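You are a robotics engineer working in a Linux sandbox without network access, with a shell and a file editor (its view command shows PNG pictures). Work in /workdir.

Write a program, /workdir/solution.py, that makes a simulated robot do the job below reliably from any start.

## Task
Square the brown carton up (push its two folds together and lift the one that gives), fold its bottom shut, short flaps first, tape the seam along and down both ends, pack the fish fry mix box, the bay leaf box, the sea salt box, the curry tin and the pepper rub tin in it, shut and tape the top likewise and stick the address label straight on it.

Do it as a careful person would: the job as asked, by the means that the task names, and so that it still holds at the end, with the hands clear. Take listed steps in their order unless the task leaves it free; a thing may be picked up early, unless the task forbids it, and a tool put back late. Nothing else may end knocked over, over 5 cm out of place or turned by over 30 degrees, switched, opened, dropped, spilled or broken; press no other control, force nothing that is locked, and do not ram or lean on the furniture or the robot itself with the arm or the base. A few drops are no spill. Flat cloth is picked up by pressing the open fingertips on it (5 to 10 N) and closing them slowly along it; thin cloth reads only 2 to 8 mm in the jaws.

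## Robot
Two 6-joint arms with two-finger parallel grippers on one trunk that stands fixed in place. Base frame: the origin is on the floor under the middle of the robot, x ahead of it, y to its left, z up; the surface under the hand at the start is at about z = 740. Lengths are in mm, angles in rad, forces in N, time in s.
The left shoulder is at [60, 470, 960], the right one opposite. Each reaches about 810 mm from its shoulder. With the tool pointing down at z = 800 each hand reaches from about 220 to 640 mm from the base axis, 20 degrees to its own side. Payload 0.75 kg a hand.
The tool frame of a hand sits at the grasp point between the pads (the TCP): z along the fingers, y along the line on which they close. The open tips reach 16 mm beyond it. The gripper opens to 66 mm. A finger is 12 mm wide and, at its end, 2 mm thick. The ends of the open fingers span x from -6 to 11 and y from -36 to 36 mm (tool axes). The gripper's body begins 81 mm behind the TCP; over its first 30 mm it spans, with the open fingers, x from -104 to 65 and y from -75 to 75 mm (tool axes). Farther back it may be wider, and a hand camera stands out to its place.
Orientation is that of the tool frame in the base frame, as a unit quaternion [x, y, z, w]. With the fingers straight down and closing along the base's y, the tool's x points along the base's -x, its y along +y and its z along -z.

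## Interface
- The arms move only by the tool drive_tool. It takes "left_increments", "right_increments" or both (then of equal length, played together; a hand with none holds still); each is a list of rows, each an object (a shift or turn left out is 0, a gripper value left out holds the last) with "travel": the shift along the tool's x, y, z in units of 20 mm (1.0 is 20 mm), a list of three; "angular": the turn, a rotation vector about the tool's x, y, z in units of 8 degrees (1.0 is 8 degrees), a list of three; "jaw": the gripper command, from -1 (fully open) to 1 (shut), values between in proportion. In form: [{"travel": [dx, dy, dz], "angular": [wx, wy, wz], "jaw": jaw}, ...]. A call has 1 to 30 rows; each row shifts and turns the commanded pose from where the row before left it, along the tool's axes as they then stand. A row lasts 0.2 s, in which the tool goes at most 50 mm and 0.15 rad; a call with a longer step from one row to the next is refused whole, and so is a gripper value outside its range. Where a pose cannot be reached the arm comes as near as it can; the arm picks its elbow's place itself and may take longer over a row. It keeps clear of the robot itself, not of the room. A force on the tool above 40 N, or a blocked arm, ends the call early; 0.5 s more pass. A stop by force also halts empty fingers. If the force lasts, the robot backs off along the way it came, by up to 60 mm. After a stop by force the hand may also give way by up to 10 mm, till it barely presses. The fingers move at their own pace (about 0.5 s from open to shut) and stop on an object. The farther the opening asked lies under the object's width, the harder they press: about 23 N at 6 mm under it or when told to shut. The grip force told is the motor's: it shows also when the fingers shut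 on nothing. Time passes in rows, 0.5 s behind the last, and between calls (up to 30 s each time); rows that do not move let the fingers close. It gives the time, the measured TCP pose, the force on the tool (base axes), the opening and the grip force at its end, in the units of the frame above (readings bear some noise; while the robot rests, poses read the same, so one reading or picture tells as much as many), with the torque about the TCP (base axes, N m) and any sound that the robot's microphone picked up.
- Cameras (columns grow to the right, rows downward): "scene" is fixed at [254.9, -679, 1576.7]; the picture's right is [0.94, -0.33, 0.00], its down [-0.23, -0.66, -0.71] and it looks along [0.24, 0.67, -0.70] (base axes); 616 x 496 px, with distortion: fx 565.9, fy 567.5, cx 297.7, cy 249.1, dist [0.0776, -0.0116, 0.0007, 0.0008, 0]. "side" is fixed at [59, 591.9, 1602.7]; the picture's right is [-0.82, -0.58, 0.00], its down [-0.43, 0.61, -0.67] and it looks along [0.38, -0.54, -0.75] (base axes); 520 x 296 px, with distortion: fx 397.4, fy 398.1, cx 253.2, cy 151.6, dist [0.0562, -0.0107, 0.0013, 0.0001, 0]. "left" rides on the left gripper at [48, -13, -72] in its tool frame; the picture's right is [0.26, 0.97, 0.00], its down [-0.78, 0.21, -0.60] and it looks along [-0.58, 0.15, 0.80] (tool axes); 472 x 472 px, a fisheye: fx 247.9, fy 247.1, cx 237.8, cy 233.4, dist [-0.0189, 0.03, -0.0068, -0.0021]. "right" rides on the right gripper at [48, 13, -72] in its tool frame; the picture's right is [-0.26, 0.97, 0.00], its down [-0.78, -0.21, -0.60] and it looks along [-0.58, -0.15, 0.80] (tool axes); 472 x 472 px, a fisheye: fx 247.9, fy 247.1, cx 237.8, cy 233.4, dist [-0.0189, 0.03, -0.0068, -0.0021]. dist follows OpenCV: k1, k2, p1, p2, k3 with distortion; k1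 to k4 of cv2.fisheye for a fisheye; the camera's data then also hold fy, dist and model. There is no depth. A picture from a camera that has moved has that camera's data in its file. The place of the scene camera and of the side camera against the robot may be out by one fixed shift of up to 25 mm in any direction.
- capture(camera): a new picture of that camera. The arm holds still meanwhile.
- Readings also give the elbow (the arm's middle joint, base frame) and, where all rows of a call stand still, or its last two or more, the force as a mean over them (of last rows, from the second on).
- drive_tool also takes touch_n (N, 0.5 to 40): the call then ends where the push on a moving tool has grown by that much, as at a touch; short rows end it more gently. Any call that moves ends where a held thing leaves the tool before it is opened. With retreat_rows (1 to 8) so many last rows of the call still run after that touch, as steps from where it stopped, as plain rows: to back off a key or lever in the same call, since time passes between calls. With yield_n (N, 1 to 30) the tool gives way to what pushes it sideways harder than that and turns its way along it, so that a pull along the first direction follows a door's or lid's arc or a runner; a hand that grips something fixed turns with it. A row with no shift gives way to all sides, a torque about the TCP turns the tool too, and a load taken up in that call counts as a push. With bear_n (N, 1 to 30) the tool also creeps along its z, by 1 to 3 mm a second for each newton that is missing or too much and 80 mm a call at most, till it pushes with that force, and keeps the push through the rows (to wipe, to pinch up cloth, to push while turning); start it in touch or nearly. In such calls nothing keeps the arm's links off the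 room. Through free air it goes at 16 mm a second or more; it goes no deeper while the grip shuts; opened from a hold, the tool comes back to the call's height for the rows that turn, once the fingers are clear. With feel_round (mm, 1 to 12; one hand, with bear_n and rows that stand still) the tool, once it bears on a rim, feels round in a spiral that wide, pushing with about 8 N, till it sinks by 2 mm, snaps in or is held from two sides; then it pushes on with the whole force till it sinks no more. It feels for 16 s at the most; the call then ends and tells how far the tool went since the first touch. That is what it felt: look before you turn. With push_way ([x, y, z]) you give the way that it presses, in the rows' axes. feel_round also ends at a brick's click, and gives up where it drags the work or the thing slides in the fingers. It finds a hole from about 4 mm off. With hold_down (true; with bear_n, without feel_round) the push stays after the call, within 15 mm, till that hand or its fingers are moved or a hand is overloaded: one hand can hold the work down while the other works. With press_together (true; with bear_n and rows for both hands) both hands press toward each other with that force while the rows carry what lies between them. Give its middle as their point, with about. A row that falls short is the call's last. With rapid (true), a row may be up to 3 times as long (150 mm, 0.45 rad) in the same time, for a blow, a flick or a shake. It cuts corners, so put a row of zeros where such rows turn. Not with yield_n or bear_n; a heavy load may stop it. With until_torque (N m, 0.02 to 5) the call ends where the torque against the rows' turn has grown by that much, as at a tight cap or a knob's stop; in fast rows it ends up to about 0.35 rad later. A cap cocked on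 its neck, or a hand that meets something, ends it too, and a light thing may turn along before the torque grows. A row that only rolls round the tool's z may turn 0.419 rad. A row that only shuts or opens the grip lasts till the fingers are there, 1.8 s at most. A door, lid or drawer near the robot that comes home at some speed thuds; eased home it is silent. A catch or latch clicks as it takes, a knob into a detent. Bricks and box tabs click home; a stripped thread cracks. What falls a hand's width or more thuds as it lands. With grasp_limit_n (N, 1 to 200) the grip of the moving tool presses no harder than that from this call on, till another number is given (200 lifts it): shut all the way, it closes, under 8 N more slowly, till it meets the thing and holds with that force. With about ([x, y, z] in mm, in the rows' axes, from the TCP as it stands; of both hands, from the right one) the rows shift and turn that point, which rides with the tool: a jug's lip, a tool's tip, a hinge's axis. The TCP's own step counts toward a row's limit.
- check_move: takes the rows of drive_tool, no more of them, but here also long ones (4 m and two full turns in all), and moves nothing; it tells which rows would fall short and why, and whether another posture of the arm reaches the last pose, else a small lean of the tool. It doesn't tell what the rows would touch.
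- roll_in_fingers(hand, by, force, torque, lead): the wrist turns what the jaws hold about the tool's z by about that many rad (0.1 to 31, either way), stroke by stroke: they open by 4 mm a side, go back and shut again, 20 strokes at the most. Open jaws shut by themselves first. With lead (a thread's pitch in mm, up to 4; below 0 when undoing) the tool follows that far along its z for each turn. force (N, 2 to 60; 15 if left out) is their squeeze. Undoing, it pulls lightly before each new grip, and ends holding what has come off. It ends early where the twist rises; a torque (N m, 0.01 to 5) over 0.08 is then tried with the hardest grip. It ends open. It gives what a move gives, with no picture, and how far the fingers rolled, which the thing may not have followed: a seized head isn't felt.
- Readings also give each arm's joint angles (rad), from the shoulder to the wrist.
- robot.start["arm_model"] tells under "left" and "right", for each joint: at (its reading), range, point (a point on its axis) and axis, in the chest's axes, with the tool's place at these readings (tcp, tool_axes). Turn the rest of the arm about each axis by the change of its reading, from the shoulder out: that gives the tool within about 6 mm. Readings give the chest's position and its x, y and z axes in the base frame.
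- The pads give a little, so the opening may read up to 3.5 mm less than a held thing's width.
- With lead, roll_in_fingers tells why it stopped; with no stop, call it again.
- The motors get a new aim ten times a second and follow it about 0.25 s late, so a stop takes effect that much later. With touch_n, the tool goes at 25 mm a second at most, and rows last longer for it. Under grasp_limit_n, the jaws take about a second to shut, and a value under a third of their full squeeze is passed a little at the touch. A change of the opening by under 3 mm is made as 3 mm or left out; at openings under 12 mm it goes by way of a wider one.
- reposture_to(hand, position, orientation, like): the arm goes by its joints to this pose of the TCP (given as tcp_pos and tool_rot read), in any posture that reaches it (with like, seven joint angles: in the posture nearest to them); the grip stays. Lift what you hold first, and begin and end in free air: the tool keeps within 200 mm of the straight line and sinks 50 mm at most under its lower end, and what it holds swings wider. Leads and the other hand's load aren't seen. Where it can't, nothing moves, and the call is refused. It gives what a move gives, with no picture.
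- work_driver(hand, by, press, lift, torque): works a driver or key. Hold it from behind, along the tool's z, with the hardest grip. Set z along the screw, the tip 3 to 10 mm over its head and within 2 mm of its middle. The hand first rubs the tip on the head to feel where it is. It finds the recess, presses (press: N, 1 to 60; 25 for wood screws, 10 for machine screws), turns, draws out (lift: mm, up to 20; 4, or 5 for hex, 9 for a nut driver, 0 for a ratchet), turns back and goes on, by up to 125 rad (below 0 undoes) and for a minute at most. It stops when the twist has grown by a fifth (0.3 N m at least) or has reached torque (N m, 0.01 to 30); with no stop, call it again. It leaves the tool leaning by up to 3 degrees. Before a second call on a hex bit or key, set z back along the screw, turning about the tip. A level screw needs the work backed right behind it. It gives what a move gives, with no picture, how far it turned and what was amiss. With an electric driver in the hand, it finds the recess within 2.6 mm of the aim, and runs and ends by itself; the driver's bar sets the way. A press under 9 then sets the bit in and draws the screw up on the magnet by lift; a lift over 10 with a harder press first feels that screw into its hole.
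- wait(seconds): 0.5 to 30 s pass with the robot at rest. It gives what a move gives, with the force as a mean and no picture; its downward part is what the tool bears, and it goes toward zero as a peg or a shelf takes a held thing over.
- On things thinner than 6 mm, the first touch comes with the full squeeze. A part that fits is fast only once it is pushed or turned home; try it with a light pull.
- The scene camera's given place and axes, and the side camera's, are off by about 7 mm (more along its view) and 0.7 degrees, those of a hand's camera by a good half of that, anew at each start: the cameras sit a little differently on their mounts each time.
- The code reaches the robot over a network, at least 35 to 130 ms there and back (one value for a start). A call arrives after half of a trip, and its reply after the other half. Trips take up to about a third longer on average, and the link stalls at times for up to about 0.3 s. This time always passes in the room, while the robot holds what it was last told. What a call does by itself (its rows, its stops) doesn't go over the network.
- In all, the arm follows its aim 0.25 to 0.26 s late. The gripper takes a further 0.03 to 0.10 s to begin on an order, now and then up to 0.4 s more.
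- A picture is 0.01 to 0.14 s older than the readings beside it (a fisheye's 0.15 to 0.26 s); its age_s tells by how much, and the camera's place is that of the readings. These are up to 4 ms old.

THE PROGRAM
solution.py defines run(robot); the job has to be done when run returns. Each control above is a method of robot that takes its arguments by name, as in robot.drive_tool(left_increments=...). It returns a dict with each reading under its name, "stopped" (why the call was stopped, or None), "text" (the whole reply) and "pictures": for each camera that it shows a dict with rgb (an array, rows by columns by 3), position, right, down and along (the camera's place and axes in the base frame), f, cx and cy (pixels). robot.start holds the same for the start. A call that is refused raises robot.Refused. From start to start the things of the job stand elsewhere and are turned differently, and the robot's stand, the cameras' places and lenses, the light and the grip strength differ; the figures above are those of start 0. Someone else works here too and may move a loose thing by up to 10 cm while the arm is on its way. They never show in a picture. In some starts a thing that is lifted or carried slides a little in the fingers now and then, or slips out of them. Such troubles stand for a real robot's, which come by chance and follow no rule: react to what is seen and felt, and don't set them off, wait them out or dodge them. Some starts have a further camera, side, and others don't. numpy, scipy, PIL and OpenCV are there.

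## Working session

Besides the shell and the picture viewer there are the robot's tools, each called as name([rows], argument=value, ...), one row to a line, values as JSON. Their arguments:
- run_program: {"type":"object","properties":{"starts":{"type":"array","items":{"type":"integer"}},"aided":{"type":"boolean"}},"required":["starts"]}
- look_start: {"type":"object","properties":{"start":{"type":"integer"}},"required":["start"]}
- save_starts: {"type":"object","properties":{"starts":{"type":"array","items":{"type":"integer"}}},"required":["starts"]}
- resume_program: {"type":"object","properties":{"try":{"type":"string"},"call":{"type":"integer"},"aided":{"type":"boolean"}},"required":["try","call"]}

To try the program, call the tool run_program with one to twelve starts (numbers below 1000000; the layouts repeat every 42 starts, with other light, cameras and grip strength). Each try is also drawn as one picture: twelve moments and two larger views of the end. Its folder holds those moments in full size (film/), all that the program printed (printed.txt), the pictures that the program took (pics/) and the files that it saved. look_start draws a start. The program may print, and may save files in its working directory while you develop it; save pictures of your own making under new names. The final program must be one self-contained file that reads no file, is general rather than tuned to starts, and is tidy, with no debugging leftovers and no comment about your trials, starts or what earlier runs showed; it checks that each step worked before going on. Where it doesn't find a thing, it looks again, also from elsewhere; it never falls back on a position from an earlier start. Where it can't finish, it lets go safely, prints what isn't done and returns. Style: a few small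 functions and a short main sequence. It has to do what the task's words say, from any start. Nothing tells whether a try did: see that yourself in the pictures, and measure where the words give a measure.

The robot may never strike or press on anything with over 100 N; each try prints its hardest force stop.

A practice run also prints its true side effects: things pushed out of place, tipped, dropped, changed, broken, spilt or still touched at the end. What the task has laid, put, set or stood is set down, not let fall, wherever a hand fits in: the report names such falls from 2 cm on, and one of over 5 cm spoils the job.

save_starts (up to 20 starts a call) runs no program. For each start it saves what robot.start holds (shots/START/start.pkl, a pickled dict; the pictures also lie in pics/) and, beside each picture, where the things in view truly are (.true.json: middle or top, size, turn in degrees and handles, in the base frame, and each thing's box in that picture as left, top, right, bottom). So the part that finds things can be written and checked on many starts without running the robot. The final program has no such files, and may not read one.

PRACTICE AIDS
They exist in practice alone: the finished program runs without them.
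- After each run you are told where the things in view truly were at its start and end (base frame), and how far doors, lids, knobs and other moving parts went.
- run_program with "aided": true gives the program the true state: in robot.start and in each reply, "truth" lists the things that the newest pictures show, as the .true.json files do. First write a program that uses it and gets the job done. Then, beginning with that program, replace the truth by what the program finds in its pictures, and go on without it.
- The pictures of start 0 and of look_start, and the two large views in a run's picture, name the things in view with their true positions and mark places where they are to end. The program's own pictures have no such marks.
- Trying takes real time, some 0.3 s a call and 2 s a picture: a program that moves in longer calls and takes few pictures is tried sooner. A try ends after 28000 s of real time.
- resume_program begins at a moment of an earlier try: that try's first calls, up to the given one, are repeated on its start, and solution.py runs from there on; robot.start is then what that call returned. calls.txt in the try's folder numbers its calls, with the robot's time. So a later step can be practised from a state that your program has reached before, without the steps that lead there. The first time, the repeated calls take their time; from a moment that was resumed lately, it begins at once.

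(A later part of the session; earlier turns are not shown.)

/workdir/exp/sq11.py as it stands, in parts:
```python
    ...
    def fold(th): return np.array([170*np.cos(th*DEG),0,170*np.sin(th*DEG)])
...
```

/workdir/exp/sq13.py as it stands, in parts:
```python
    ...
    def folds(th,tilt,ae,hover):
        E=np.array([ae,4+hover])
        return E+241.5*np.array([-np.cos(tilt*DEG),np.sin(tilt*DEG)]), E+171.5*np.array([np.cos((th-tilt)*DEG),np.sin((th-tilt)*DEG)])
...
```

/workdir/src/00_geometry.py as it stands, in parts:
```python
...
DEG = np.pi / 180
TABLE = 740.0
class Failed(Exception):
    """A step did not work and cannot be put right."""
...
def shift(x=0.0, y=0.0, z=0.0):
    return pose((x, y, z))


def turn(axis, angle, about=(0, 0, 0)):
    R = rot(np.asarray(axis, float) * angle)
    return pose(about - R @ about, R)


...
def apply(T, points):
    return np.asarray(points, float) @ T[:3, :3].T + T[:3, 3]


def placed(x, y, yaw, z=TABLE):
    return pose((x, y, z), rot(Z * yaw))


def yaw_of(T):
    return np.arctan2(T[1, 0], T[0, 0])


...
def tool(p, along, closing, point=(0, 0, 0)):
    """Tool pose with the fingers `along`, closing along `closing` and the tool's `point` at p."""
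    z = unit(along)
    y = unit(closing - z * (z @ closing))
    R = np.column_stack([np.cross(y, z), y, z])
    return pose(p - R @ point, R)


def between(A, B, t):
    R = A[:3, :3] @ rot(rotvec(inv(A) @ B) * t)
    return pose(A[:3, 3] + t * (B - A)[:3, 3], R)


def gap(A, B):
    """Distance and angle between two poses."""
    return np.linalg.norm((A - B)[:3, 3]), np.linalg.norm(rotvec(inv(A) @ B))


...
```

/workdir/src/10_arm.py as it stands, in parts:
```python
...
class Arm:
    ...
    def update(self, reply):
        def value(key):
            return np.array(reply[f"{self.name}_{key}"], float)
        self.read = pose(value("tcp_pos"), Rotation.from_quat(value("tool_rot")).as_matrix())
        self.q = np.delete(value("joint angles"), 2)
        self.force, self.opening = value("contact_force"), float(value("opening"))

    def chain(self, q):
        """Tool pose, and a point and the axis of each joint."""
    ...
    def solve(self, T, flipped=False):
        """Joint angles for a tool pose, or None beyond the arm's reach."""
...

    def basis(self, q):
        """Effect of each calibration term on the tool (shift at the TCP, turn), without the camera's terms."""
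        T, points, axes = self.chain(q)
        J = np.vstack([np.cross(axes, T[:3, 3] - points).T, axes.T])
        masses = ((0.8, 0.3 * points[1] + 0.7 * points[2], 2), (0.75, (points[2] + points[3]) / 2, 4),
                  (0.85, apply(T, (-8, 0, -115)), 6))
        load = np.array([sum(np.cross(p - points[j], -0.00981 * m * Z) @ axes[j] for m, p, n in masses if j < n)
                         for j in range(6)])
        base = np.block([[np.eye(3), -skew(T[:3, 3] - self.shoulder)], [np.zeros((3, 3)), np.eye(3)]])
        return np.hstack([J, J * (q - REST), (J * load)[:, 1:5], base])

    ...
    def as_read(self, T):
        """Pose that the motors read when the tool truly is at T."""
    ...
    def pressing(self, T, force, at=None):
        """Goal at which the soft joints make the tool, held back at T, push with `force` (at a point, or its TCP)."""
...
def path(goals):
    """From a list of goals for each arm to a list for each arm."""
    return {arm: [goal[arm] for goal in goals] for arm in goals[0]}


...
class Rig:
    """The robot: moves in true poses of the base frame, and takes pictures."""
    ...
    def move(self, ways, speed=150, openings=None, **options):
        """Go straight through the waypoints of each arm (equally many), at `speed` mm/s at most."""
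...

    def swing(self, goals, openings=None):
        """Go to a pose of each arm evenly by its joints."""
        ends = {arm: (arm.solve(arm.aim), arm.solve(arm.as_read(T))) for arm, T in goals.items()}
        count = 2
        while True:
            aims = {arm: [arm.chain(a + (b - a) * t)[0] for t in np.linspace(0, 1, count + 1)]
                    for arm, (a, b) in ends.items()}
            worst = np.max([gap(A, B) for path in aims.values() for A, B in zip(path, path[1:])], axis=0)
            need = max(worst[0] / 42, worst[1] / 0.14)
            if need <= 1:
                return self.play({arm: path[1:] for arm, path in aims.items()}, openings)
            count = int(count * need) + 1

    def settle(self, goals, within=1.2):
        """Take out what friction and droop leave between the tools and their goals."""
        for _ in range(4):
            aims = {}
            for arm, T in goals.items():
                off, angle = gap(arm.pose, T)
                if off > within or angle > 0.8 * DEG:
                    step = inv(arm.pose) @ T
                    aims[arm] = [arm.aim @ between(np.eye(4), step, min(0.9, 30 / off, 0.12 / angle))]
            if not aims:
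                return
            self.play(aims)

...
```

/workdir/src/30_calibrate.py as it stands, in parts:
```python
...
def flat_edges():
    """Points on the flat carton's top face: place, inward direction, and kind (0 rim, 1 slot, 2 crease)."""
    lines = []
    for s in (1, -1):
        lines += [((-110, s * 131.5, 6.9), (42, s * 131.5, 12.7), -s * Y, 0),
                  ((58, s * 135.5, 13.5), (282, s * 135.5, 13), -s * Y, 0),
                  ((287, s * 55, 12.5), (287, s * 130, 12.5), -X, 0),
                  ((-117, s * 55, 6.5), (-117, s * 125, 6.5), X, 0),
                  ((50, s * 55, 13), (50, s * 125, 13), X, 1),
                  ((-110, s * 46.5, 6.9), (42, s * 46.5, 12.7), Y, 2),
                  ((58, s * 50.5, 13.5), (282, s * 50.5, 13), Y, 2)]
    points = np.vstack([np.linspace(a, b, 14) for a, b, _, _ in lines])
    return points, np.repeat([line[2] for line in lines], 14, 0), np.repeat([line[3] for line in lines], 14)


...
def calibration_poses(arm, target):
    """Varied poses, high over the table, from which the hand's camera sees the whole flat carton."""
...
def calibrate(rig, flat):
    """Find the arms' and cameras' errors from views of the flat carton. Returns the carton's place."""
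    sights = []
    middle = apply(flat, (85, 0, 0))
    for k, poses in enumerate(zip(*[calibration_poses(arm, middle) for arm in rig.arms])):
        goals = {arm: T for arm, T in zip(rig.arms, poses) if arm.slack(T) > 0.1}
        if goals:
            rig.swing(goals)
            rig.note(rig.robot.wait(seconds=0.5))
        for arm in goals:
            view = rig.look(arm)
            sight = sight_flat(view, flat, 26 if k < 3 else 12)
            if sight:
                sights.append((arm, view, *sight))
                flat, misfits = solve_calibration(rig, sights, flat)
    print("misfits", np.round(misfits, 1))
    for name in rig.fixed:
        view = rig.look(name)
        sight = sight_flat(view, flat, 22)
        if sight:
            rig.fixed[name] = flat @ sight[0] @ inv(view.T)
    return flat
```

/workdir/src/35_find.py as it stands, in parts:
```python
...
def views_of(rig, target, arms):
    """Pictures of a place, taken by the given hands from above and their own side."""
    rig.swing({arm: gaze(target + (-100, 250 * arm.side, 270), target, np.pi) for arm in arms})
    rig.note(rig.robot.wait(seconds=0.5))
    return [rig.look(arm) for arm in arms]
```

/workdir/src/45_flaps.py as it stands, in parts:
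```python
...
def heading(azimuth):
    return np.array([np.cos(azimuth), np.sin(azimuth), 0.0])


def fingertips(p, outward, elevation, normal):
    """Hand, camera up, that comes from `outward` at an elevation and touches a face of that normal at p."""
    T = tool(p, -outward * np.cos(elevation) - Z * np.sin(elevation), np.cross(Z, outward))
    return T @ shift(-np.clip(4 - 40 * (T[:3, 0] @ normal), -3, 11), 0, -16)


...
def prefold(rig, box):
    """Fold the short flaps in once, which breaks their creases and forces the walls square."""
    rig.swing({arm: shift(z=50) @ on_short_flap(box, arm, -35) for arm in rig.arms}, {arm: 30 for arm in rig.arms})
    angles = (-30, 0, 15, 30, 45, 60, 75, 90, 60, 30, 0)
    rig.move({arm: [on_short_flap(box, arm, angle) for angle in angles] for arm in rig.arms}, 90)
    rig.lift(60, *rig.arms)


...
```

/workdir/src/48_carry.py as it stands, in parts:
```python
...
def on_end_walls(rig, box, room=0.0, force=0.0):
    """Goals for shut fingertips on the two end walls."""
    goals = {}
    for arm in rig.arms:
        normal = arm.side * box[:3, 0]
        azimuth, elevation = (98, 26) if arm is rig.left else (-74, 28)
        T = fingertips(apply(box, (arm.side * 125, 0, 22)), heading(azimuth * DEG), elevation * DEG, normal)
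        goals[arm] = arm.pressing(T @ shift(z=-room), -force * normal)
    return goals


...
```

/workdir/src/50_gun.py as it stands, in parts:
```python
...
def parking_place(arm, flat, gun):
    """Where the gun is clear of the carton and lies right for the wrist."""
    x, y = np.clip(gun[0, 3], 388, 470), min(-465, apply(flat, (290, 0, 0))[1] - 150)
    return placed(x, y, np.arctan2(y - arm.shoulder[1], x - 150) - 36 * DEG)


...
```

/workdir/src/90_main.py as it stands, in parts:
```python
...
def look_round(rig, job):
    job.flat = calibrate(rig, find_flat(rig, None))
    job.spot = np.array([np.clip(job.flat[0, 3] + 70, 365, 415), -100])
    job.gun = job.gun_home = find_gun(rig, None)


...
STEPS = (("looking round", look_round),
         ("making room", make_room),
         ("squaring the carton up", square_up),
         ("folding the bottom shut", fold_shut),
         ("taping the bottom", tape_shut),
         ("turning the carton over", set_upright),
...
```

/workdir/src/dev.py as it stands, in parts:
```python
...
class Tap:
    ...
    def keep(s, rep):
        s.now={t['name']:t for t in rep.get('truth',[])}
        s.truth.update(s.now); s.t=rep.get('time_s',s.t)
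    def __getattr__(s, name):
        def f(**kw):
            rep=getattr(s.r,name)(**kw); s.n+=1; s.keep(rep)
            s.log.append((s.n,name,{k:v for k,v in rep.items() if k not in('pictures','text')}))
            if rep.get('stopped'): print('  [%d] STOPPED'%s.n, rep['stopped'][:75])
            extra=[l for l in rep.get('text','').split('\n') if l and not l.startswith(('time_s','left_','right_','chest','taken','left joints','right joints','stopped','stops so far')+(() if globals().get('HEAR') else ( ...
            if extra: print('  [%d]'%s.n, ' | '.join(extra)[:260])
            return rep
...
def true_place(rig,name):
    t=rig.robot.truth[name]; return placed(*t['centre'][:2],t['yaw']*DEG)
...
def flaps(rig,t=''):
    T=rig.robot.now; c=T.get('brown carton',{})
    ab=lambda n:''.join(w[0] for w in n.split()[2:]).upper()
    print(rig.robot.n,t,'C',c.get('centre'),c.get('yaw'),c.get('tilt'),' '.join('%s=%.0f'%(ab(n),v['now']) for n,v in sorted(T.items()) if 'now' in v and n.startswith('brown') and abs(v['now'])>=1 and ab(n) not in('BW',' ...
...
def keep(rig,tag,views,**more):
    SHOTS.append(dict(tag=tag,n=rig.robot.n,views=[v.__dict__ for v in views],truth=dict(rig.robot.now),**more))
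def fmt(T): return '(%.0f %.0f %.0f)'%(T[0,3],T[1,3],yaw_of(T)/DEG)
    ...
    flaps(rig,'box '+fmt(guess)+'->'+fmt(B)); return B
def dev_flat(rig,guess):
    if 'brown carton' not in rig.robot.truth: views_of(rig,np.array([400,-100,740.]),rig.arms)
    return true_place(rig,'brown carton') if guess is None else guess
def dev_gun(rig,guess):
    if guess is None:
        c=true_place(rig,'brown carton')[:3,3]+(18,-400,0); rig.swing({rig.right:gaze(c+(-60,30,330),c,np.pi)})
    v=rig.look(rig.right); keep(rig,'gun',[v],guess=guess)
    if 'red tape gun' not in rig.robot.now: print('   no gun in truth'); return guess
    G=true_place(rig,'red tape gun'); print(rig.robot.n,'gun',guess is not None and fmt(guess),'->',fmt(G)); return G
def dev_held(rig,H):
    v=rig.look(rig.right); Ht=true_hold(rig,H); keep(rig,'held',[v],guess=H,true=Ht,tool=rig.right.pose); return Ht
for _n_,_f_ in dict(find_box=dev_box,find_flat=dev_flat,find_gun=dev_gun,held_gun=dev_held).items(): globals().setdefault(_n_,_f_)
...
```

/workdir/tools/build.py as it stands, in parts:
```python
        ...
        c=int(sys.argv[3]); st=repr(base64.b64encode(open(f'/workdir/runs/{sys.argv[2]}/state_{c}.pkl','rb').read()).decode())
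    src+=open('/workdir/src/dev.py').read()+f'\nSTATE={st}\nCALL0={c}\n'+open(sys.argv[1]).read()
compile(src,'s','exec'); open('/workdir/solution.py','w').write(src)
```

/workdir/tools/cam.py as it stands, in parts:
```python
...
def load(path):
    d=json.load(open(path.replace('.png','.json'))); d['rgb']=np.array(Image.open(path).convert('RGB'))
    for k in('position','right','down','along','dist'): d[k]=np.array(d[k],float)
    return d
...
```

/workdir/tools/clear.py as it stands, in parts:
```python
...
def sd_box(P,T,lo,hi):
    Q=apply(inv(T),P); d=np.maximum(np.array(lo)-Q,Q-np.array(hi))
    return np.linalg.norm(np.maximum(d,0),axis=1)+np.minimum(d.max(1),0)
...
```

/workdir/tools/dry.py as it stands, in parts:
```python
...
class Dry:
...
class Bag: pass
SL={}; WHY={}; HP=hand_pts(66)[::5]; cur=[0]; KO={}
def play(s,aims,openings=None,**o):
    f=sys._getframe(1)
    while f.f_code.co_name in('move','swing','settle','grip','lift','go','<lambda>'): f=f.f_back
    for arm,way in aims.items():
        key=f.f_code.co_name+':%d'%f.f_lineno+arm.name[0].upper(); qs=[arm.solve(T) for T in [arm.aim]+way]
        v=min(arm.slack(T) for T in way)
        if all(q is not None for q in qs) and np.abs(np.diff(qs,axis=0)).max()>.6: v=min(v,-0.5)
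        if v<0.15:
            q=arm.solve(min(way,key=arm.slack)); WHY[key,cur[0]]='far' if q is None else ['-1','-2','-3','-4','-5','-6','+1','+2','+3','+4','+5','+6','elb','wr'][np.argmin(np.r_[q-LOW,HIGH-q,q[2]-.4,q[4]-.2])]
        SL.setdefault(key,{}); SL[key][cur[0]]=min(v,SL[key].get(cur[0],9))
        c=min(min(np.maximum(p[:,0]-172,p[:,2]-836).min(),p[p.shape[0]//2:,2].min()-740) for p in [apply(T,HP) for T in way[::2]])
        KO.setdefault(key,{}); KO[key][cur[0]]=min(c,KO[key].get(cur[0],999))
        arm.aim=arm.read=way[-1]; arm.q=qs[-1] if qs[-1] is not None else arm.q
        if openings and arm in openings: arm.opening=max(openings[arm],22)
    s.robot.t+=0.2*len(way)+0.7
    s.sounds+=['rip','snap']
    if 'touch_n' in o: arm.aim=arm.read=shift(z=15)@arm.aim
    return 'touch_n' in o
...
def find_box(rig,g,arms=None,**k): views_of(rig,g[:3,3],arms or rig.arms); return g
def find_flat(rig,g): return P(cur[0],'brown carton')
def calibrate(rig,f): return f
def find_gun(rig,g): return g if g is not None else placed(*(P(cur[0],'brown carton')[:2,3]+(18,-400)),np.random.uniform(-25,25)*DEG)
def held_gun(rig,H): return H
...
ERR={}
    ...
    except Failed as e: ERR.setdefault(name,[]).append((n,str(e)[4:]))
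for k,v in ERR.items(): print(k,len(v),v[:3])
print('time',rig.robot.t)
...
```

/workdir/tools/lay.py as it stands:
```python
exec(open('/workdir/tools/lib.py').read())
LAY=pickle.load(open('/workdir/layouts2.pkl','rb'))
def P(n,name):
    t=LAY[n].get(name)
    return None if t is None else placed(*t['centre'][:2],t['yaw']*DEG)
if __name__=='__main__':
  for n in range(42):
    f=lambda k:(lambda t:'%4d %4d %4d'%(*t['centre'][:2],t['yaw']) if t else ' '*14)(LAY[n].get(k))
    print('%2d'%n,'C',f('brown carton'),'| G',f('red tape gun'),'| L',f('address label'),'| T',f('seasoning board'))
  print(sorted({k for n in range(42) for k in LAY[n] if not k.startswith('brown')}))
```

```bash
cd /workdir; ls runs/077_start27/film; cat > tools/calls.py <<'E'
import pickle,sys,numpy as np
np.set_printoptions(precision=0,suppress=True,linewidth=200)
d=sys.argv[1]; a,b=int(sys.argv[2]),int(sys.argv[3])
for n,name,r in pickle.load(open(f'/workdir/runs/{d}/log.pkl','rb')):
    if a<=n<=b and name!='capture':
        T={t['name']:t for t in r.get('truth',[])}; c=T.get('brown carton',{}); ab=lambda n:''.join(w[0] for w in n.split()[2:]).upper()
        f=lambda k:' '.join('%.0f'%v for v in np.atleast_1d(r[k]))
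        print(n,'%.0f'%r['time_s'],'L',f('left_tcp_pos'),'F',f('left_contact_force'),'| R',f('right_tcp_pos'),'F',f('right_contact_force'),'|',c.get('centre',''),c.get('yaw',''),c.get('tilt',''),' '.join('%s=%.0f'%(ab(n),v['now']) for n,v in sorted(T.items()) if 'now' in v and n.startswith('brown') and abs(v['now'])>=1 and ab(n) not in('BW','RW')),r.get('heard') or '')
E
for s in 27 12 35 26; do echo $s; python3 tools/calls.py 077_start$s 55 76; done | cut -c1-150
```

```text
00_0s.png
01_11s.png
02_31s.png
03_36s.png
04_46s.png
05_57s.png
06_69s.png
07_81s.png
08_95s.png
09_101s.png
10_114s.png
11_126s.png
27
55 80 L 398 58 765 F -0 0 1 | R 399 -313 764 F 1 0 -1 | [395.0, -45.0, 742.0] -90.0 0 LW=2 
56 81 L 396 52 768 F -5 4 1 | R 392 -313 768 F 4 0 -6 | [395.0, -45.0, 742.0] -90.0 0 LW=2 
57 82 L 396 50 770 F -5 6 2 | R 395 -311 774 F 6 1 -4 | [395.0, -45.0, 742.0] -90.0 0 LW=2 
58 83 L 396 50 769 F -4 7 3 | R 395 -311 774 F 2 -0 -2 | [395.0, -45.0, 742.0] -90.0 0 LW=2 
59 83 L 395 49 768 F -5 6 2 | R 397 -310 775 F 0 -1 -1 | [395.0, -45.0, 742.0] -90.0 0 LW=2 
60 84 L 395 49 768 F -3 4 2 | R 398 -309 775 F 4 1 -0 | [395.0, -45.0, 742.0] -90.0 0 LW=2 
61 86 L 397 43 771 F -10 28 2 | R 393 -308 774 F -4 -21 -0 | [395.0, -47.0, 743.0] -91.0 1 LW=2 
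62 88 L 399 43 770 F 8 9 -2 | R 389 -309 791 F -1 -18 -5 | [396.0, -49.0, 742.0] -92.0 0 LW=8 
63 89 L 392 49 783 F 8 -2 -6 | R 387 -305 822 F -0 -6 -4 | [390.0, -49.0, 747.0] -91.0 2 LW=20 
64 95 L 446 81 877 F -0 2 -4 | R 442 -281 881 F 8 -3 -5 | [355.0, -41.0, 876.0] -120.0 90 LW=75 
65 97 L 359 34 882 F 4 -4 -5 | R 525 -219 880 F -11 -4 2 | [331.0, -115.0, 876.0] -94.0 90 LW=101 
66 100 L 322 80 875 F 3 -5 -4 | R 557 -260 870 F -13 -1 2 | [331.0, -79.0, 876.0] -80.0 90 LW=64 
67 101 L 313 114 934 F 3 -4 -4 | R 567 -296 912 F -1 1 -4 | [331.0, -79.0, 876.0] -80.0 90 LW=64 
68 107 L 341 84 1092 F -5 7 -6 | R 346 -288 1090 F 7 4 4 | [319.0, -71.0, 876.0] -82.0 90 LW=61 
69 108 L 342 84 1092 F -6 8 -4 | R 346 -288 1090 F 6 2 3 | [319.0, -71.0, 876.0] -82.0 90 LW=61 
72 114 L 378 67 1015 F 7 -6 0 | R 422 -274 1016 F 2 0 2 | [319.0, -71.0, 876.0] -82.0 90 LW=61 
73 118 L 383 35 975 F 7 -7 -2 | R 420 -241 971 F 8 1 -0 | [325.0, -141.0, 876.0] -25.0 90 LBF=1 LW=36 RBF=2 
74 119 L 382 36 1031 F -1 0 -4 | R 418 -240 1025 F 0 0 -5 | [325.0, -141.0, 876.0] -25.0 90 LBF=1 LW=36 RBF=2 
75 124 L 329 81 1083 F -1 0 -5 | R 331 -289 1090 F 4 1 1 | [325.0, -141.0, 876.0] -25.0 90 LBF=1 LW=36 RBF=2 
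76 126 L 329 81 1084 F 0 -1 -3 | R 331 -290 1091 F 5 3 3 | [325.0, -141.0, 876.0] -25.0 90 LBF=1 LW=36 RBF=2 
12
55 76 L 264 192 770 F -3 3 1 | R 408 -149 774 F 3 -0 -5 |    LW=2 
56 77 L 265 189 772 F -3 3 -0 | R 409 -148 779 F 0 -0 -4 |    LW=2 
57 78 L 265 188 772 F -4 3 -0 | R 410 -144 782 F 3 2 -4 |    LW=2 
58 79 L 266 188 772 F -2 3 -0 | R 410 -144 783 F 2 1 -4 |    LW=2 
59 80 L 266 188 772 F -1 2 -1 | R 411 -145 782 F 2 1 -4 |    LW=2 
60 82 L 269 186 774 F -10 22 3 | R 408 -139 785 F -0 -23 3 |    LW=2 
61 83 L 270 183 774 F -1 11 -3 | R 406 -144 794 F 8 -19 -4 |    LW=6 
62 85 L 269 190 793 F 3 3 -6 | R 408 -142 829 F 10 -3 -3 |    LW=12 
35
55 80 L 477 9 785 F -1 0 3 | R 432 -358 787 F 2 -1 2 |    LW=2 
56 82 L 477 10 761 F 9 -9 2 | R 432 -358 786 F -0 0 0 |    LW=2 
57 84 L 477 10 761 F 7 -8 0 | R 430 -361 766 F -0 1 0 |    LW=2 
58 85 L 475 9 763 F -8 8 0 | R 424 -359 768 F 1 -1 -5 |    LW=2 
59 86 L 472 6 764 F -8 8 1 | R 426 -357 774 F 2 0 -4 |    LW=2 
60 87 L 473 5 765 F -3 4 1 | R 428 -357 774 F -1 -0 -4 |    LW=2 
61 88 L 473 5 765 F -8 6 1 | R 428 -356 774 F -2 -1 -5 |    LW=2 
62 89 L 474 5 765 F 0 0 1 | R 428 -356 775 F -1 -2 -4 |    LW=2 
63 91 L 478 0 769 F -12 34 3 | R 428 -352 775 F -6 -20 2 |    LW=3 
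64 92 L 476 -1 764 F 16 3 -1 | R 423 -352 789 F -3 -18 -5 |    LW=7 
65 94 L 465 3 774 F 14 -5 -6 | R 423 -350 820 F 2 -7 -4 |    LW=18 
66 100 L 430 85 873 F 0 2 -6 | R 454 -279 879 F 6 -2 -6 |    FTF=2 LW=71 RTF=1 
67 102 L 348 32 887 F 5 -5 -5 | R 529 -204 883 F -10 -2 2 |    LW=15 
68 105 L 311 76 878 F 3 -5 -4 | R 567 -251 875 F -11 0 2 |    LW=15 
69 106 L 301 111 935 F 4 -5 -4 | R 576 -287 915 F 1 0 -5 |    LW=15 
70 112 L 342 98 1089 F -5 8 -5 | R 347 -278 1090 F 6 2 3 |    LW=15 
71 113 L 342 98 1089 F -5 6 -4 | R 347 -278 1090 F 6 4 4 |    LW=15 
74 118 L 343 68 1009 F 6 -7 -0 | R 382 -276 1020 F 0 0 2 |    LW=15 
75 123 L 345 32 970 F 7 -8 -1 | R 381 -244 974 F 8 4 -0 |    LW=15 
76 124 L 346 36 1023 F 1 -1 -5 | R 376 -243 1031 F -0 1 -4 |    LW=15 
26
55 77 L 524 89 900 F -14 9 -1 | R 355 -238 900 F 1 0 4 | [478.0, 2.0, 742.0] -118.0 0 LW=2 
56 78 L 530 88 795 F 2 -2 2 | R 357 -235 790 F 2 0 4 | [478.0, 2.0, 742.0] -118.0 0 LW=2 
57 80 L 529 89 771 F -11 8 1 | R 357 -234 790 F -0 1 0 | [478.0, 2.0, 742.0] -118.0 0 LW=2 
58 83 L 530 88 771 F -7 4 0 | R 358 -236 768 F -0 1 -1 | [478.0, 2.0, 742.0] -118.0 0 LW=2 
59 84 L 529 89 770 F 16 -9 -2 | R 353 -238 771 F -0 -0 -4 | [478.0, 2.0, 742.0] -118.0 0 LW=2 
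60 85 L 525 89 770 F 14 -8 -4 | R 355 -236 775 F -1 -1 -5 | [478.0, 2.0, 742.0] -118.0 0 LW=2 
61 86 L 519 86 770 F 0 0 -3 | R 357 -233 777 F -1 0 -3 | [478.0, 2.0, 742.0] -118.0 0 LW=2 
62 86 L 522 84 776 F -6 3 -1 | R 357 -233 777 F -0 -1 -2 | [478.0, 2.0, 742.0] -118.0 0 LW=2 
63 87 L 526 84 775 F 11 -8 -3 | R 358 -232 778 F 2 0 -2 | [478.0, 2.0, 742.0] -118.0 0 LW=2 
64 91 L 528 81 776 F -4 3 -1 | R 358 -232 778 F -0 0 1 | [480.0, 2.0, 743.0] -118.0 0 LW=2 
```

```bash
cd /workdir; ls runs/077_start35/film runs/077_start12/film runs/077_start26/film | tr '\n' ' '; python3 -c "
from PIL import Image
print(Image.open('runs/077_start35/film/05_'+__import__('os').listdir('runs/077_start35/film')[0][:0]+[f for f in __import__('os').listdir('runs/077_start35/film') if f.startswith('05')][0][3:]).size)"; cat tools/mont.py
```

```text
runs/077_start12/film: 00_0s.png 01_7s.png 02_18s.png 03_34s.png 04_43s.png 05_48s.png 06_49s.png 07_56s.png 08_63s.png 09_76s.png 10_82s.png 11_85s.png  runs/077_start26/film: 00_0s.png 01_5s.png 02_19s.png 03_30s.png 04_35s.png 05_46s.png 06_50s.png 07_62s.png 08_68s.png 09_77s.png 10_91s.png 11_91s.png  runs/077_start35/film: 00_0s.png 01_20s.png 02_37s.png 03_51s.png 04_70s.png 05_91s.png 06_106s.png 07_129s.png 08_157s.png 09_192s.png 10_218s.png 11_246s.png (640, 400)
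import sys
from PIL import Image, ImageDraw
def mont(files,out,cols=3,scale=1.0,crop=None,labels=None):
    ims=[Image.open(f).convert('RGB') if isinstance(f,str) else Image.fromarray(f) for f in files]
    if crop: ims=[i.crop(crop) for i in ims]
    ims=[i.resize((int(i.width*scale),int(i.height*scale)),Image.LANCZOS) for i in ims]
    w=max(i.width for i in ims);h=max(i.height for i in ims)
    rows=(len(ims)+cols-1)//cols
    M=Image.new('RGB',(w*min(cols,len(ims)),h*rows))
    d=ImageDraw.Draw(M)
    for k,i in enumerate(ims):
        M.paste(i,((k%cols)*w,(k//cols)*h))
        t=labels[k] if labels else (files[k][-28:] if isinstance(files[k],str) else str(k))
        d.text(((k%cols)*w+3,(k//cols)*h+3),t,fill=(255,255,0))
    M.save(out)
if __name__=='__main__':
    out=sys.argv[1];cols=int(sys.argv[2]);scale=float(sys.argv[3])
    a=sys.argv[4:];crop=None
    if a[0].startswith('crop='): crop=tuple(map(int,a[0][5:].split(',')));a=a[1:]
    mont(a,out,cols,scale,crop)
```

```bash
cd /workdir; python3 tools/mont.py v/a.png 2 1 runs/077_start35/film/05_91s.png runs/077_start35/film/06_106s.png runs/077_start27/film/09_101s.png runs/077_start26/film/11_91s.png
```

```text
(no output)
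```

View /workdir/v/a.png

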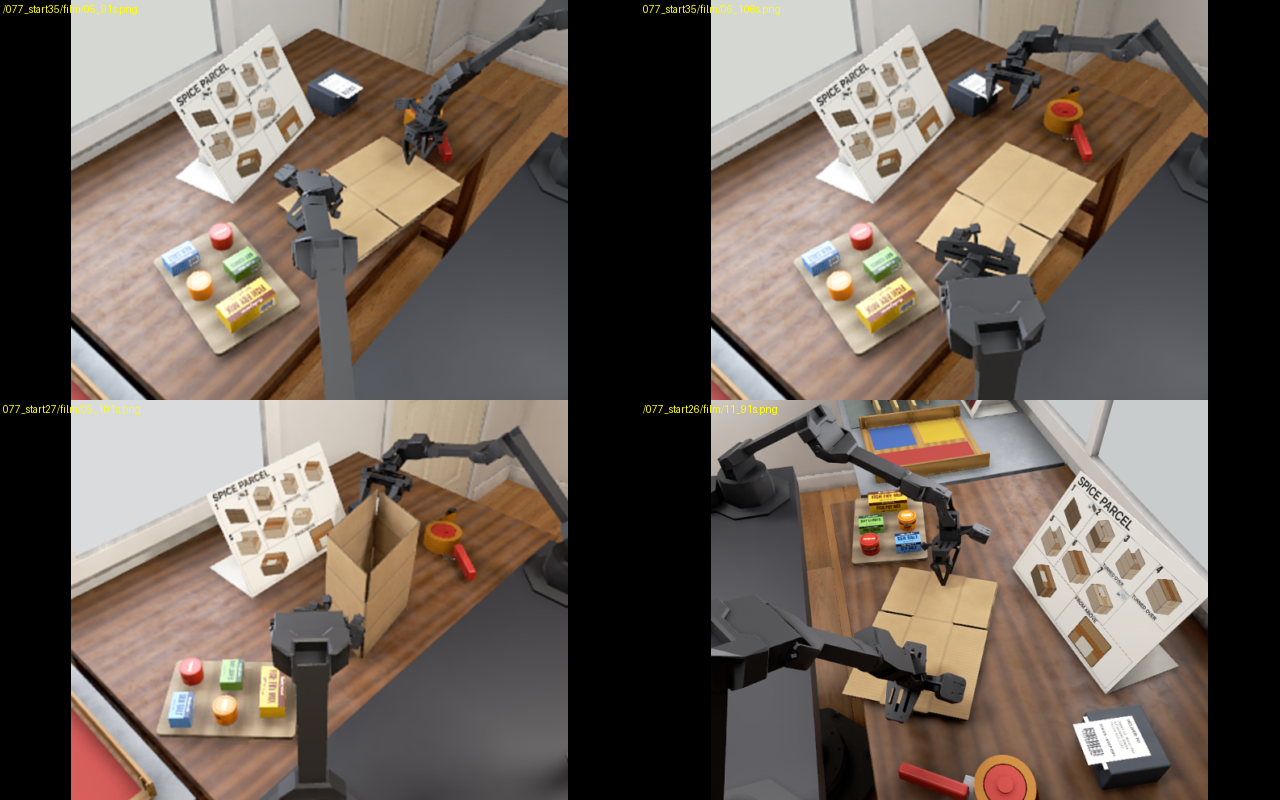

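```bash
cd /workdir; sed -n 57,66p runs/077_start26/calls.txt | cut -c1-330; python3 - <<'E'
import pickle,numpy as np
np.set_printoptions(precision=2,suppress=True,linewidth=200)
for n,name,r in pickle.load(open('/workdir/runs/077_start26/log.pkl','rb')):
    if 55<=n<=64: print(n,r['left_joint angles'],r['left_tool_rot'],r['left_torque'])
E
```

```text
57 80.5 s drive_tool
58 82.8 s drive_tool
59 83.8 s drive_tool
60 84.7 s drive_tool
61 85.8 s drive_tool
62 86.5 s drive_tool
63 87.3 s drive_tool
64 90.9 s drive_tool
55 [0.579, 0.871, 0.0, 0.768, 0.339, 1.358, 0.084] [0.218, 0.959, -0.181, 0.013] [-0.09, 0.02, 0.11]
56 [0.578, 0.997, 0.0, 0.881, 0.363, 1.122, -0.012] [0.221, 0.958, -0.18, 0.02] [0.13, 0.05, 0.02]
57 [0.576, 1.04, 0.0, 0.883, 0.372, 1.086, -0.033] [0.222, 0.958, -0.181, 0.018] [-0.09, -0.06, -0.04]
58 [0.576, 1.04, 0.0, 0.881, 0.372, 1.086, -0.031] [0.222, 0.958, -0.181, 0.018] [-0.09, -0.08, -0.03]
59 [0.576, 1.033, 0.0, 0.897, 0.372, 1.07, -0.026] [0.217, 0.959, -0.18, 0.021] [0.05, 0.0, -0.15]
60 [0.585, 1.023, 0.0, 0.916, 0.36, 1.066, -0.019] [0.219, 0.96, -0.175, 0.019] [0.01, 0.11, -0.14]
61 [0.592, 1.021, 0.0, 0.918, 0.365, 1.079, -0.012] [0.219, 0.96, -0.175, 0.011] [0.02, -0.14, -0.07]
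62 [0.592, 1.021, 0.0, 0.902, 0.365, 1.089, -0.012] [0.221, 0.959, -0.177, 0.014] [-0.05, 0.03, 0.0]
63 [0.588, 1.021, 0.0, 0.904, 0.365, 1.07, -0.014] [0.219, 0.959, -0.179, 0.024] [0.1, 0.08, 0.06]
64 [0.59, 1.038, 0.0, 0.864, 0.365, 1.093, -0.003] [0.218, 0.959, -0.18, 0.02] [-0.12, -0.03, -0.02]
```

```bash
cd /workdir; cat > src/40_square.py <<'E'


# ---------------------------------------------------------------- squaring the carton up
# Flat frame: origin on the table midway between the folds, x toward the right fold, y toward the top flaps.

LONG, SHORT, GRIP_LINE = 240.0, 170.0, -30.0
BOTTOM_UP, TOP_UP = TABLE + 135.5, TABLE + 52.5
SQUEEZE, WALL_YIELD = 16.0, 220.0


def fold_tip(arm):
    """Edge of the outer fingertip, which pushes on a fold."""
    return np.array([4.0, 33.0 * arm.side, 16.0])


def at_fold(frame, arm, distance, z, lean, tilt=0.0):
    """Open hand with its outer fingertip on a frame's x axis, leaning outward and tilted toward the frame's y."""
    s, c = arm.side * np.sin(lean * DEG), np.cos(lean * DEG)
    T = tool(np.array([-arm.side * distance, 0, z]), (s, 0, -c), -np.array([c, 0, s]), fold_tip(arm))
    return frame @ T @ turn(Y, tilt * DEG, fold_tip(arm) - 7 * np.sign(tilt) * X)


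def beside_folds(rig, flat, room, heights, force=0.0):
    """Goals at the flat carton's folds. The more it lies askew, the more the hands tilt to keep the wrists bent."""
    tilts = np.multiply((0.6, -0.3), yaw_of(flat) / DEG + 90)
    return {arm: arm.pressing(at_fold(flat @ shift(y=GRIP_LINE), arm, 205 + room, z, 18, tilt), force * arm.side * flat[:3, 0])
            for arm, z, tilt in zip(rig.arms, heights, tilts)}


def between_folds(rig, frame, opening, leans, tilt=0.0, squeeze=True):
    """Goals that hold the carton by its folds, which lie on the frame's x axis, with the walls open by an angle."""
    s, c = np.sin(opening * DEG), np.cos(opening * DEG)
    span = np.hypot(LONG + SHORT * c, SHORT * s)
    force = squeeze * min(SQUEEZE, WALL_YIELD * span / (LONG * SHORT * s))
    return {arm: arm.pressing(at_fold(frame, arm, span / 2 + 1, 0, lean, tilt), force * arm.side * frame[:3, 0])
            for arm, lean in zip(rig.arms, leans)}


def fold_span(rig):
    left, right = (apply(arm.pose, fold_tip(arm)) for arm in rig.arms)
    return np.linalg.norm(left - right)


def feel_table(rig, flat):
    """Lower the fingertips beside the folds till they touch the table. Returns the heights that they read there."""
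    rig.swing(beside_folds(rig, flat, 9, (120, 120)), {arm: 66 for arm in rig.arms})
    rig.move(beside_folds(rig, flat, 9, (20, 20)))
    for arm, T in beside_folds(rig, flat, 9, (-15, -15)).items():
        if not rig.move({arm: T}, 20, touch_n=8):
            raise Failed("the table is not felt")
    return np.array([apply(arm.pose, fold_tip(arm))[2] - apply(T, fold_tip(arm))[2]
                     for arm, T in beside_folds(rig, flat, 9, (0.7, 0.7)).items()])


def slide_flat(rig, flat, to):
    """Take the flat carton lightly between its folds and slide it over the table."""
    table = feel_table(rig, flat)
    rig.move(beside_folds(rig, flat, 0, table, 4), 40)
    rig.move(path([beside_folds(rig, between(flat, to, t), 0, (0, 0), 4) for t in np.linspace(0.2, 1, 5)]), 70)
    rig.move(path([beside_folds(rig, to, 9, (2, 2)), beside_folds(rig, to, 12, (120, 120))]), 100)


def crack_open(rig, flat):
    """Push the two folds together, with the fingertips at the height of their creases, and lift them a little."""
    creases = feel_table(rig, flat) + (3.5, 9.5)
    rig.move(beside_folds(rig, flat, 4, creases), 40)
    rig.settle(beside_folds(rig, flat, 4, creases), 0.7)
    rig.move(beside_folds(rig, flat, -1, creases, SQUEEZE), 40)
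    for z, slope, roll, opening, leans in ((19, 4, 0, 7, (17, 22)), (42, 5.6, 3, 18, (26, 28)), (72, 2, 10, 23, (42, 42))):
        frame = flat @ shift(0, GRIP_LINE, z) @ turn(Y, -slope * DEG) @ turn(X, -roll * DEG)
        rig.move(between_folds(rig, frame, opening, leans), 60)
    return 385 < fold_span(rig) < 408


def stand_up(rig, flat, spot):
    """Roll the opening carton upright between its folds, bottom up, and bend it so far past square that it stays square."""
    start, end = flat @ shift(y=GRIP_LINE), placed(*spot, -90 * DEG)

    def rising(roll, z, opening, lean, tilt):
        frame = between(start, end, roll / 90) @ shift(z=z) @ turn(X, -roll * DEG)
        return between_folds(rig, frame, opening, (lean, lean), tilt)

    def upright(yaw, opening, squeeze=True):
        frame, oblique = end @ turn(Z, yaw * DEG) @ shift(z=135.5 - GRIP_LINE) @ turn(X, -90 * DEG), max(yaw - 20, 0)
        return between_folds(rig, frame, opening, (92 - oblique, 90 + oblique), -12, squeeze)

    rig.move(path([rising(*step) for step in ((20, 105, 27, 60, 0), (32, 138, 31, 78, 0), (45, 165, 35, 90, 0),
             (60, 182, 40, 90, 0), (75, 186, 45, 90, -4), (90, 180, 50, 90, -8))] + [upright(0, 56)]), 110)
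    rig.move(path([upright(20 * t, 56 + 78 * t) for t in np.linspace(0.125, 1, 8)]), 90)
    rig.move(path([upright(20 + 22 * t, 134 - 30 * t) for t in np.linspace(0.2, 1, 5)]), 70)
    rig.move(path([upright(42, opening, False) for opening in (85, 50)]), 70)
    rig.move({arm: shift(z=60) @ arm.goal @ shift(z=-30) for arm in rig.arms})
    return placed(*spot, 97 * DEG, BOTTOM_UP)


def square_up(rig, job):
    flat, handy = find_flat(rig, job.flat), placed(*job.spot, -90 * DEG)
    if gap(flat, handy)[0] > 35 or gap(flat, handy)[1] > 8 * DEG:
        slide_flat(rig, flat, handy)
        flat = find_flat(rig, handy)
    if not crack_open(rig, flat):
        raise Failed("the carton does not open")
    box = find_box(rig, stand_up(rig, flat, job.spot))
    prefold(rig, box)
    job.box = find_box(rig, box)
E
python3 - <<'E'
p='/workdir/src/10_arm.py'; s=open(p).read()
a=s.index("    def swing("); b=s.index("    def settle(")
s=s[:a]+'''    def swing(self, goals, openings=None):
        """Go straight to a pose of each arm while its wrist's joints turn evenly."""
        ends = {arm: (arm.solve(arm.aim), arm.solve(arm.as_read(T))) for arm, T in goals.items()}
        count = 2
        while True:
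            aims = {arm: [arm.midway(a, b, t) for t in np.linspace(0, 1, count + 1)] for arm, (a, b) in ends.items()}
            worst = np.max([gap(A, B) for way in aims.values() for A, B in zip(way, way[1:])], axis=0)
            need = max(worst[0] / 42, worst[1] / 0.14)
            if need <= 1:
                return self.play({arm: way[1:] for arm, way in aims.items()}, openings)
            count = int(count * need) + 1

'''+s[b:]
s=s.replace('''    def basis(self, q):''','''    def midway(self, first, last, t):
        """Tool pose part t of the way between two sets of joint angles, drawn onto the straight line."""
        q = first + t * (last - first)
        target = between(self.chain(first)[0], self.chain(last)[0], t)[:3, 3]
        for _ in range(3):
            T, points, axes = self.chain(q)
            J = np.cross(axes[:3], T[:3, 3] - points[:3])
            q[:3] += np.linalg.solve(J @ J.T + 60 ** 2 * np.eye(3), J @ (target - T[:3, 3]))
            q[2] = max(q[2], min(first[2], last[2], 0.6))
        return self.chain(q)[0]

    def basis(self, q):''')
open(p,'w').write(s)
# flat frame now has its origin midway between the folds
p='/workdir/src/30_calibrate.py'; s=open(p).read()
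s=s.replace("points = np.vstack([np.linspace(a, b, 14) for a, b, _, _ in lines])","points = np.vstack([np.linspace(a, b, 14) for a, b, _, _ in lines]) - 85 * X")
s=s.replace("    middle = apply(flat, (85, 0, 0))\n","").replace("calibration_poses(arm, middle)","calibration_poses(arm, flat[:3, 3])")
s=s.replace('    print("misfits", np.round(misfits, 1))\n','')
open(p,'w').write(s)
p='/workdir/src/50_gun.py'; s=open(p).read()
s=s.replace("apply(flat, (290, 0, 0))[1] - 150","apply(flat, (205, 0, 0))[1] - 150"); open(p,'w').write(s)
p='/workdir/src/90_main.py'; s=open(p).read()
s=s.replace("np.clip(job.flat[0, 3] + 70, 365, 415)","np.clip(apply(job.flat, (-85, 0, 0))[0] + 70, 365, 415)"); open(p,'w').write(s)
p='/workdir/src/dev.py'; s=open(p).read()
a=s.index("def dev_flat"); b=s.index("def dev_gun")
s=s[:a]+'''def dev_flat(rig,guess):
    if guess is None:
        if 'brown carton' not in rig.robot.truth: views_of(rig,np.array([400,-100,740.]),rig.arms)
        return true_place(rig,'brown carton')@shift(85)
    views=views_of(rig,guess[:3,3],rig.arms); T=rig.robot.now; F=guess
    for n,a in(('brown carton left wall',-35),('brown carton back wall',170)):
        if n in T:
            ax=np.array(T[n]['axis']); F=placed(*T[n]['centre'][:2],np.arctan2(ax[1],ax[0])+np.pi/2)@shift(85-a)
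    if 'brown carton' in T and abs(T['brown carton']['centre'][2]-742)<4: F=true_place(rig,'brown carton')@shift(85)
    keep(rig,'flat',views,guess=guess,true=F); print(rig.robot.n,'flat',fmt(guess),'->',fmt(F)); return F
'''+s[b:]
s=s.replace("c=true_place(rig,'brown carton')[:3,3]+(18,-400,0)","c=dev_flat(rig,None)[:3,3]+(18,-315,0)")
s=s.replace("if rep.get('stopped'): print","if rep.get('stopped') and 'as was asked' not in rep['stopped']: print")
open(p,'w').write(s)
p='/workdir/tools/dry.py'; s=open(p).read()
s=s.replace("def find_flat(rig,g): return P(cur[0],'brown carton')","def find_flat(rig,g):\n    if g is not None: views_of(rig,g[:3,3],rig.arms)\n    return g if g is not None else P(cur[0],'brown carton')@shift(85)")
s=s.replace("        arm.aim=arm.read=way[-1]","""        for nm,t in LAY[cur[0]].items():
            if (nm.endswith(('box','tin','board','tray')) and not key.startswith(('pack','pick','take_item'))) or nm=='address label' and 'label' not in key:
                h=np.array(t['size'])/2; O=placed(*t['centre'][:2],t['yaw']*DEG,t['centre'][2]); lo,hi=(-h,h) if nm!='address label' else ((-66,-57,-75),(66,105,0))
                for T in way[::2]+way[-1:]:
                    if np.linalg.norm((T-O)[:3,3])<380:
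                        c=sd_box(apply(T,HP),O,lo,hi).min()
                        if c<10: HIT.setdefault(key,{}); HIT[key][cur[0],nm[:6]]=min(round(c),HIT[key].get((cur[0],nm[:6]),99))
        arm.aim=arm.read=way[-1]""").replace("SL={};","SL={}; HIT={};")
s+="for k,v in HIT.items(): print('near',k,dict(sorted(v.items(),key=lambda t:t[1])[:5]))\n"
open(p,'w').write(s)
E
time python3 tools/dry.py
```

```text
time 303.70000000000033
feel_table:49L 0 {} keep-out 1 {12: -1}
slide_flat:58L 0 {} keep-out 1 {12: 3}
slide_flat:59L 0 {} keep-out 1 {12: 12}
stand_up:90L 1 {12: '0.15 +4'} keep-out 0 {}
stand_up:91L 2 {12: '0.09 +4', 3: '0.10 +4'} keep-out 0 {}
stand_up:91R 39 {0: '0.08 +2', 1: '0.08 +2', 2: '0.08 +2', 4: '0.08 +2'} keep-out 0 {}
stand_up:92L 2 {12: '0.10 +4', 3: '0.12 +4'} keep-out 0 {}
stand_up:92R 39 {0: '0.10 +2', 1: '0.10 +2', 2: '0.10 +2', 4: '0.10 +2'} keep-out 0 {}
near stand_up:91R {(0, 'addres'): 7, (12, 'addres'): 7, (14, 'addres'): 7, (16, 'addres'): 7, (19, 'addres'): 7}
near carry_box:22L {(3, 'curry '): -18, (6, 'fish f'): -18, (15, 'curry '): -18, (16, 'curry '): -18, (27, 'fish f'): -18}
near carry_box:23L {(6, 'fish f'): -20, (8, 'fish f'): -20, (31, 'fish f'): -20, (25, 'fish f'): -19, (27, 'fish f'): -19}
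near carry_box:25L {(6, 'fish f'): -19, (29, 'fish f'): -19, (8, 'fish f'): -17, (13, 'fish f'): -17, (16, 'sea sa'): -17}
near turn_over:56L {(21, 'fish f'): -20, (31, 'fish f'): -19, (27, 'fish f'): -18, (6, 'fish f'): -17, (8, 'fish f'): -17}
near slide_flat:60L {(3, 'season'): -1, (32, 'season'): 1, (32, 'fish f'): 2, (15, 'sea sa'): 4, (21, 'bay le'): 4}
near feel_table:47L {(32, 'fish f'): 6, (3, 'season'): 8}
near feel_table:49L {(3, 'season'): -5, (32, 'season'): -5, (21, 'bay le'): -3, (29, 'season'): -2, (15, 'sea sa'): -1}
near crack_open:66L {(3, 'season'): 0, (32, 'fish f'): 2, (32, 'season'): 3, (21, 'bay le'): 5, (15, 'sea sa'): 6}
near crack_open:68L {(32, 'fish f'): 4, (3, 'season'): 10}
near turn_over:55L {(21, 'fish f'): -18, (29, 'fish f'): -16, (38, 'sea sa'): -16, (6, 'fish f'): -15, (26, 'pepper'): -15}
near carry_box:26L {(6, 'fish f'): -19, (8, 'fish f'): -19, (29, 'fish f'): -19, (31, 'fish f'): -19, (26, 'pepper'): -18}
near turn_over:56R {(38, 'addres'): -8, (15, 'addres'): 9}
near slide_flat:59L {(32, 'fish f'): 10}
near stand_up:90R {(33, 'addres'): 7, (37, 'addres'): 9}
near carry_box:26R {(38, 'addres'): 3}
real	1m42.458s
user	1m42.190s
sys	0m0.200s
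```

```bash
cd /workdir; nproc; python3 - <<'E'
p='/workdir/tools/dry.py'; s=open(p).read()
a=s.index("ERR={}"); b=s.index("for k,v in ERR.items()")
s=s[:a]+'''ERR={}
def one(n):
    cur[0]=n; np.random.seed(n); rig=Rig(Dry(n)); job=Bag()
    try:
        for name,step in STEPS: step(rig,job)
    except Failed as e: ERR.setdefault(name,[]).append((n,str(e)[4:]))
    return SL,KO,HIT,WHY,ERR,rig.robot.t
import multiprocessing as mp
with mp.get_context('fork').Pool(maxtasksperchild=1) as pool: R=pool.map(one,N,1)
for r in R:
    for D,d in zip((SL,KO,HIT),r):
        for k,v in d.items(): D.setdefault(k,{}).update(v)
    WHY.update(r[3])
    for k,v in r[4].items(): ERR.setdefault(k,[]).extend(v)
'''+s[b:].replace("rig.robot.t","round(R[-1][-1])").replace("[:5]","[:3]")
s="import os; os.environ['OMP_NUM_THREADS']=os.environ['OPENBLAS_NUM_THREADS']='1'\n"+s
open(p,'w').write(s)
p='/workdir/src/40_square.py'; s=open(p).read()
s=s.replace("placed(*job.spot, -90 * DEG)\n","placed(*job.spot - (0, 40), -90 * DEG)\n")
s=s.replace("max(yaw - 20, 0)","max(yaw - 16, 0)").replace("(92 - oblique, 90 + oblique), -12, squeeze)","(92 - oblique, 90 + oblique), -12 - yaw / 4, squeeze)")
s=s.replace("upright(20 * t, 56 + 78 * t)","upright(16 * t, 56 + 78 * t)").replace("upright(20 + 22 * t, 134 - 30 * t)","upright(16 + 24 * t, 134 - 30 * t)").replace("upright(42, opening","upright(40, opening").replace("97 * DEG, BOTTOM_UP","95 * DEG, BOTTOM_UP")
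open(p,'w').write(s)
p='/workdir/src/50_gun.py'; s=open(p).read()
s=s.replace("min(-465, apply(flat, (205, 0, 0))[1] - 150)","min(-490, apply(flat, (205, 0, 0))[1] - 150)"); open(p,'w').write(s)
p='/workdir/src/48_carry.py'; s=open(p).read()
s=s.replace('''        azimuth, elevation = (98, 26) if arm is rig.left else (-74, 28)
        T = fingertips(apply(box, (arm.side * 125, 0, 22)), heading(azimuth * DEG), elevation * DEG, normal)
        goals[arm] = arm.pressing(T @ shift(z=-room), -force * normal)
''','''        along = -heading((94 if arm is rig.left else -74) * DEG) - 0.62 * Z
        T = tool(apply(box, (arm.side * 125, 0, 22)), along, np.cross(Z, along), (-3, 0, 16))
        goals[arm] = arm.pressing(T @ shift(z=-room), -force * normal)
''')
open(p,'w').write(s)
E
time python3 tools/dry.py
```

```text
2
time 295
feel_table:49L 0 {} keep-out 1 {12: -1}
slide_flat:58L 0 {} keep-out 1 {12: 3}
slide_flat:59L 0 {} keep-out 1 {12: 12}
near turn_over:56L {(21, 'fish f'): -20, (31, 'fish f'): -19, (27, 'fish f'): -18}
near turn_over:55L {(21, 'fish f'): -18, (29, 'fish f'): -16, (38, 'sea sa'): -16}
near turn_over:56R {(38, 'addres'): -8, (15, 'addres'): 9}
near feel_table:49L {(29, 'season'): -2, (29, 'fish f'): 8}
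near carry_box:23L {(32, 'fish f'): 9}
real	1m4.117s
user	2m2.376s
sys	0m0.710s
```

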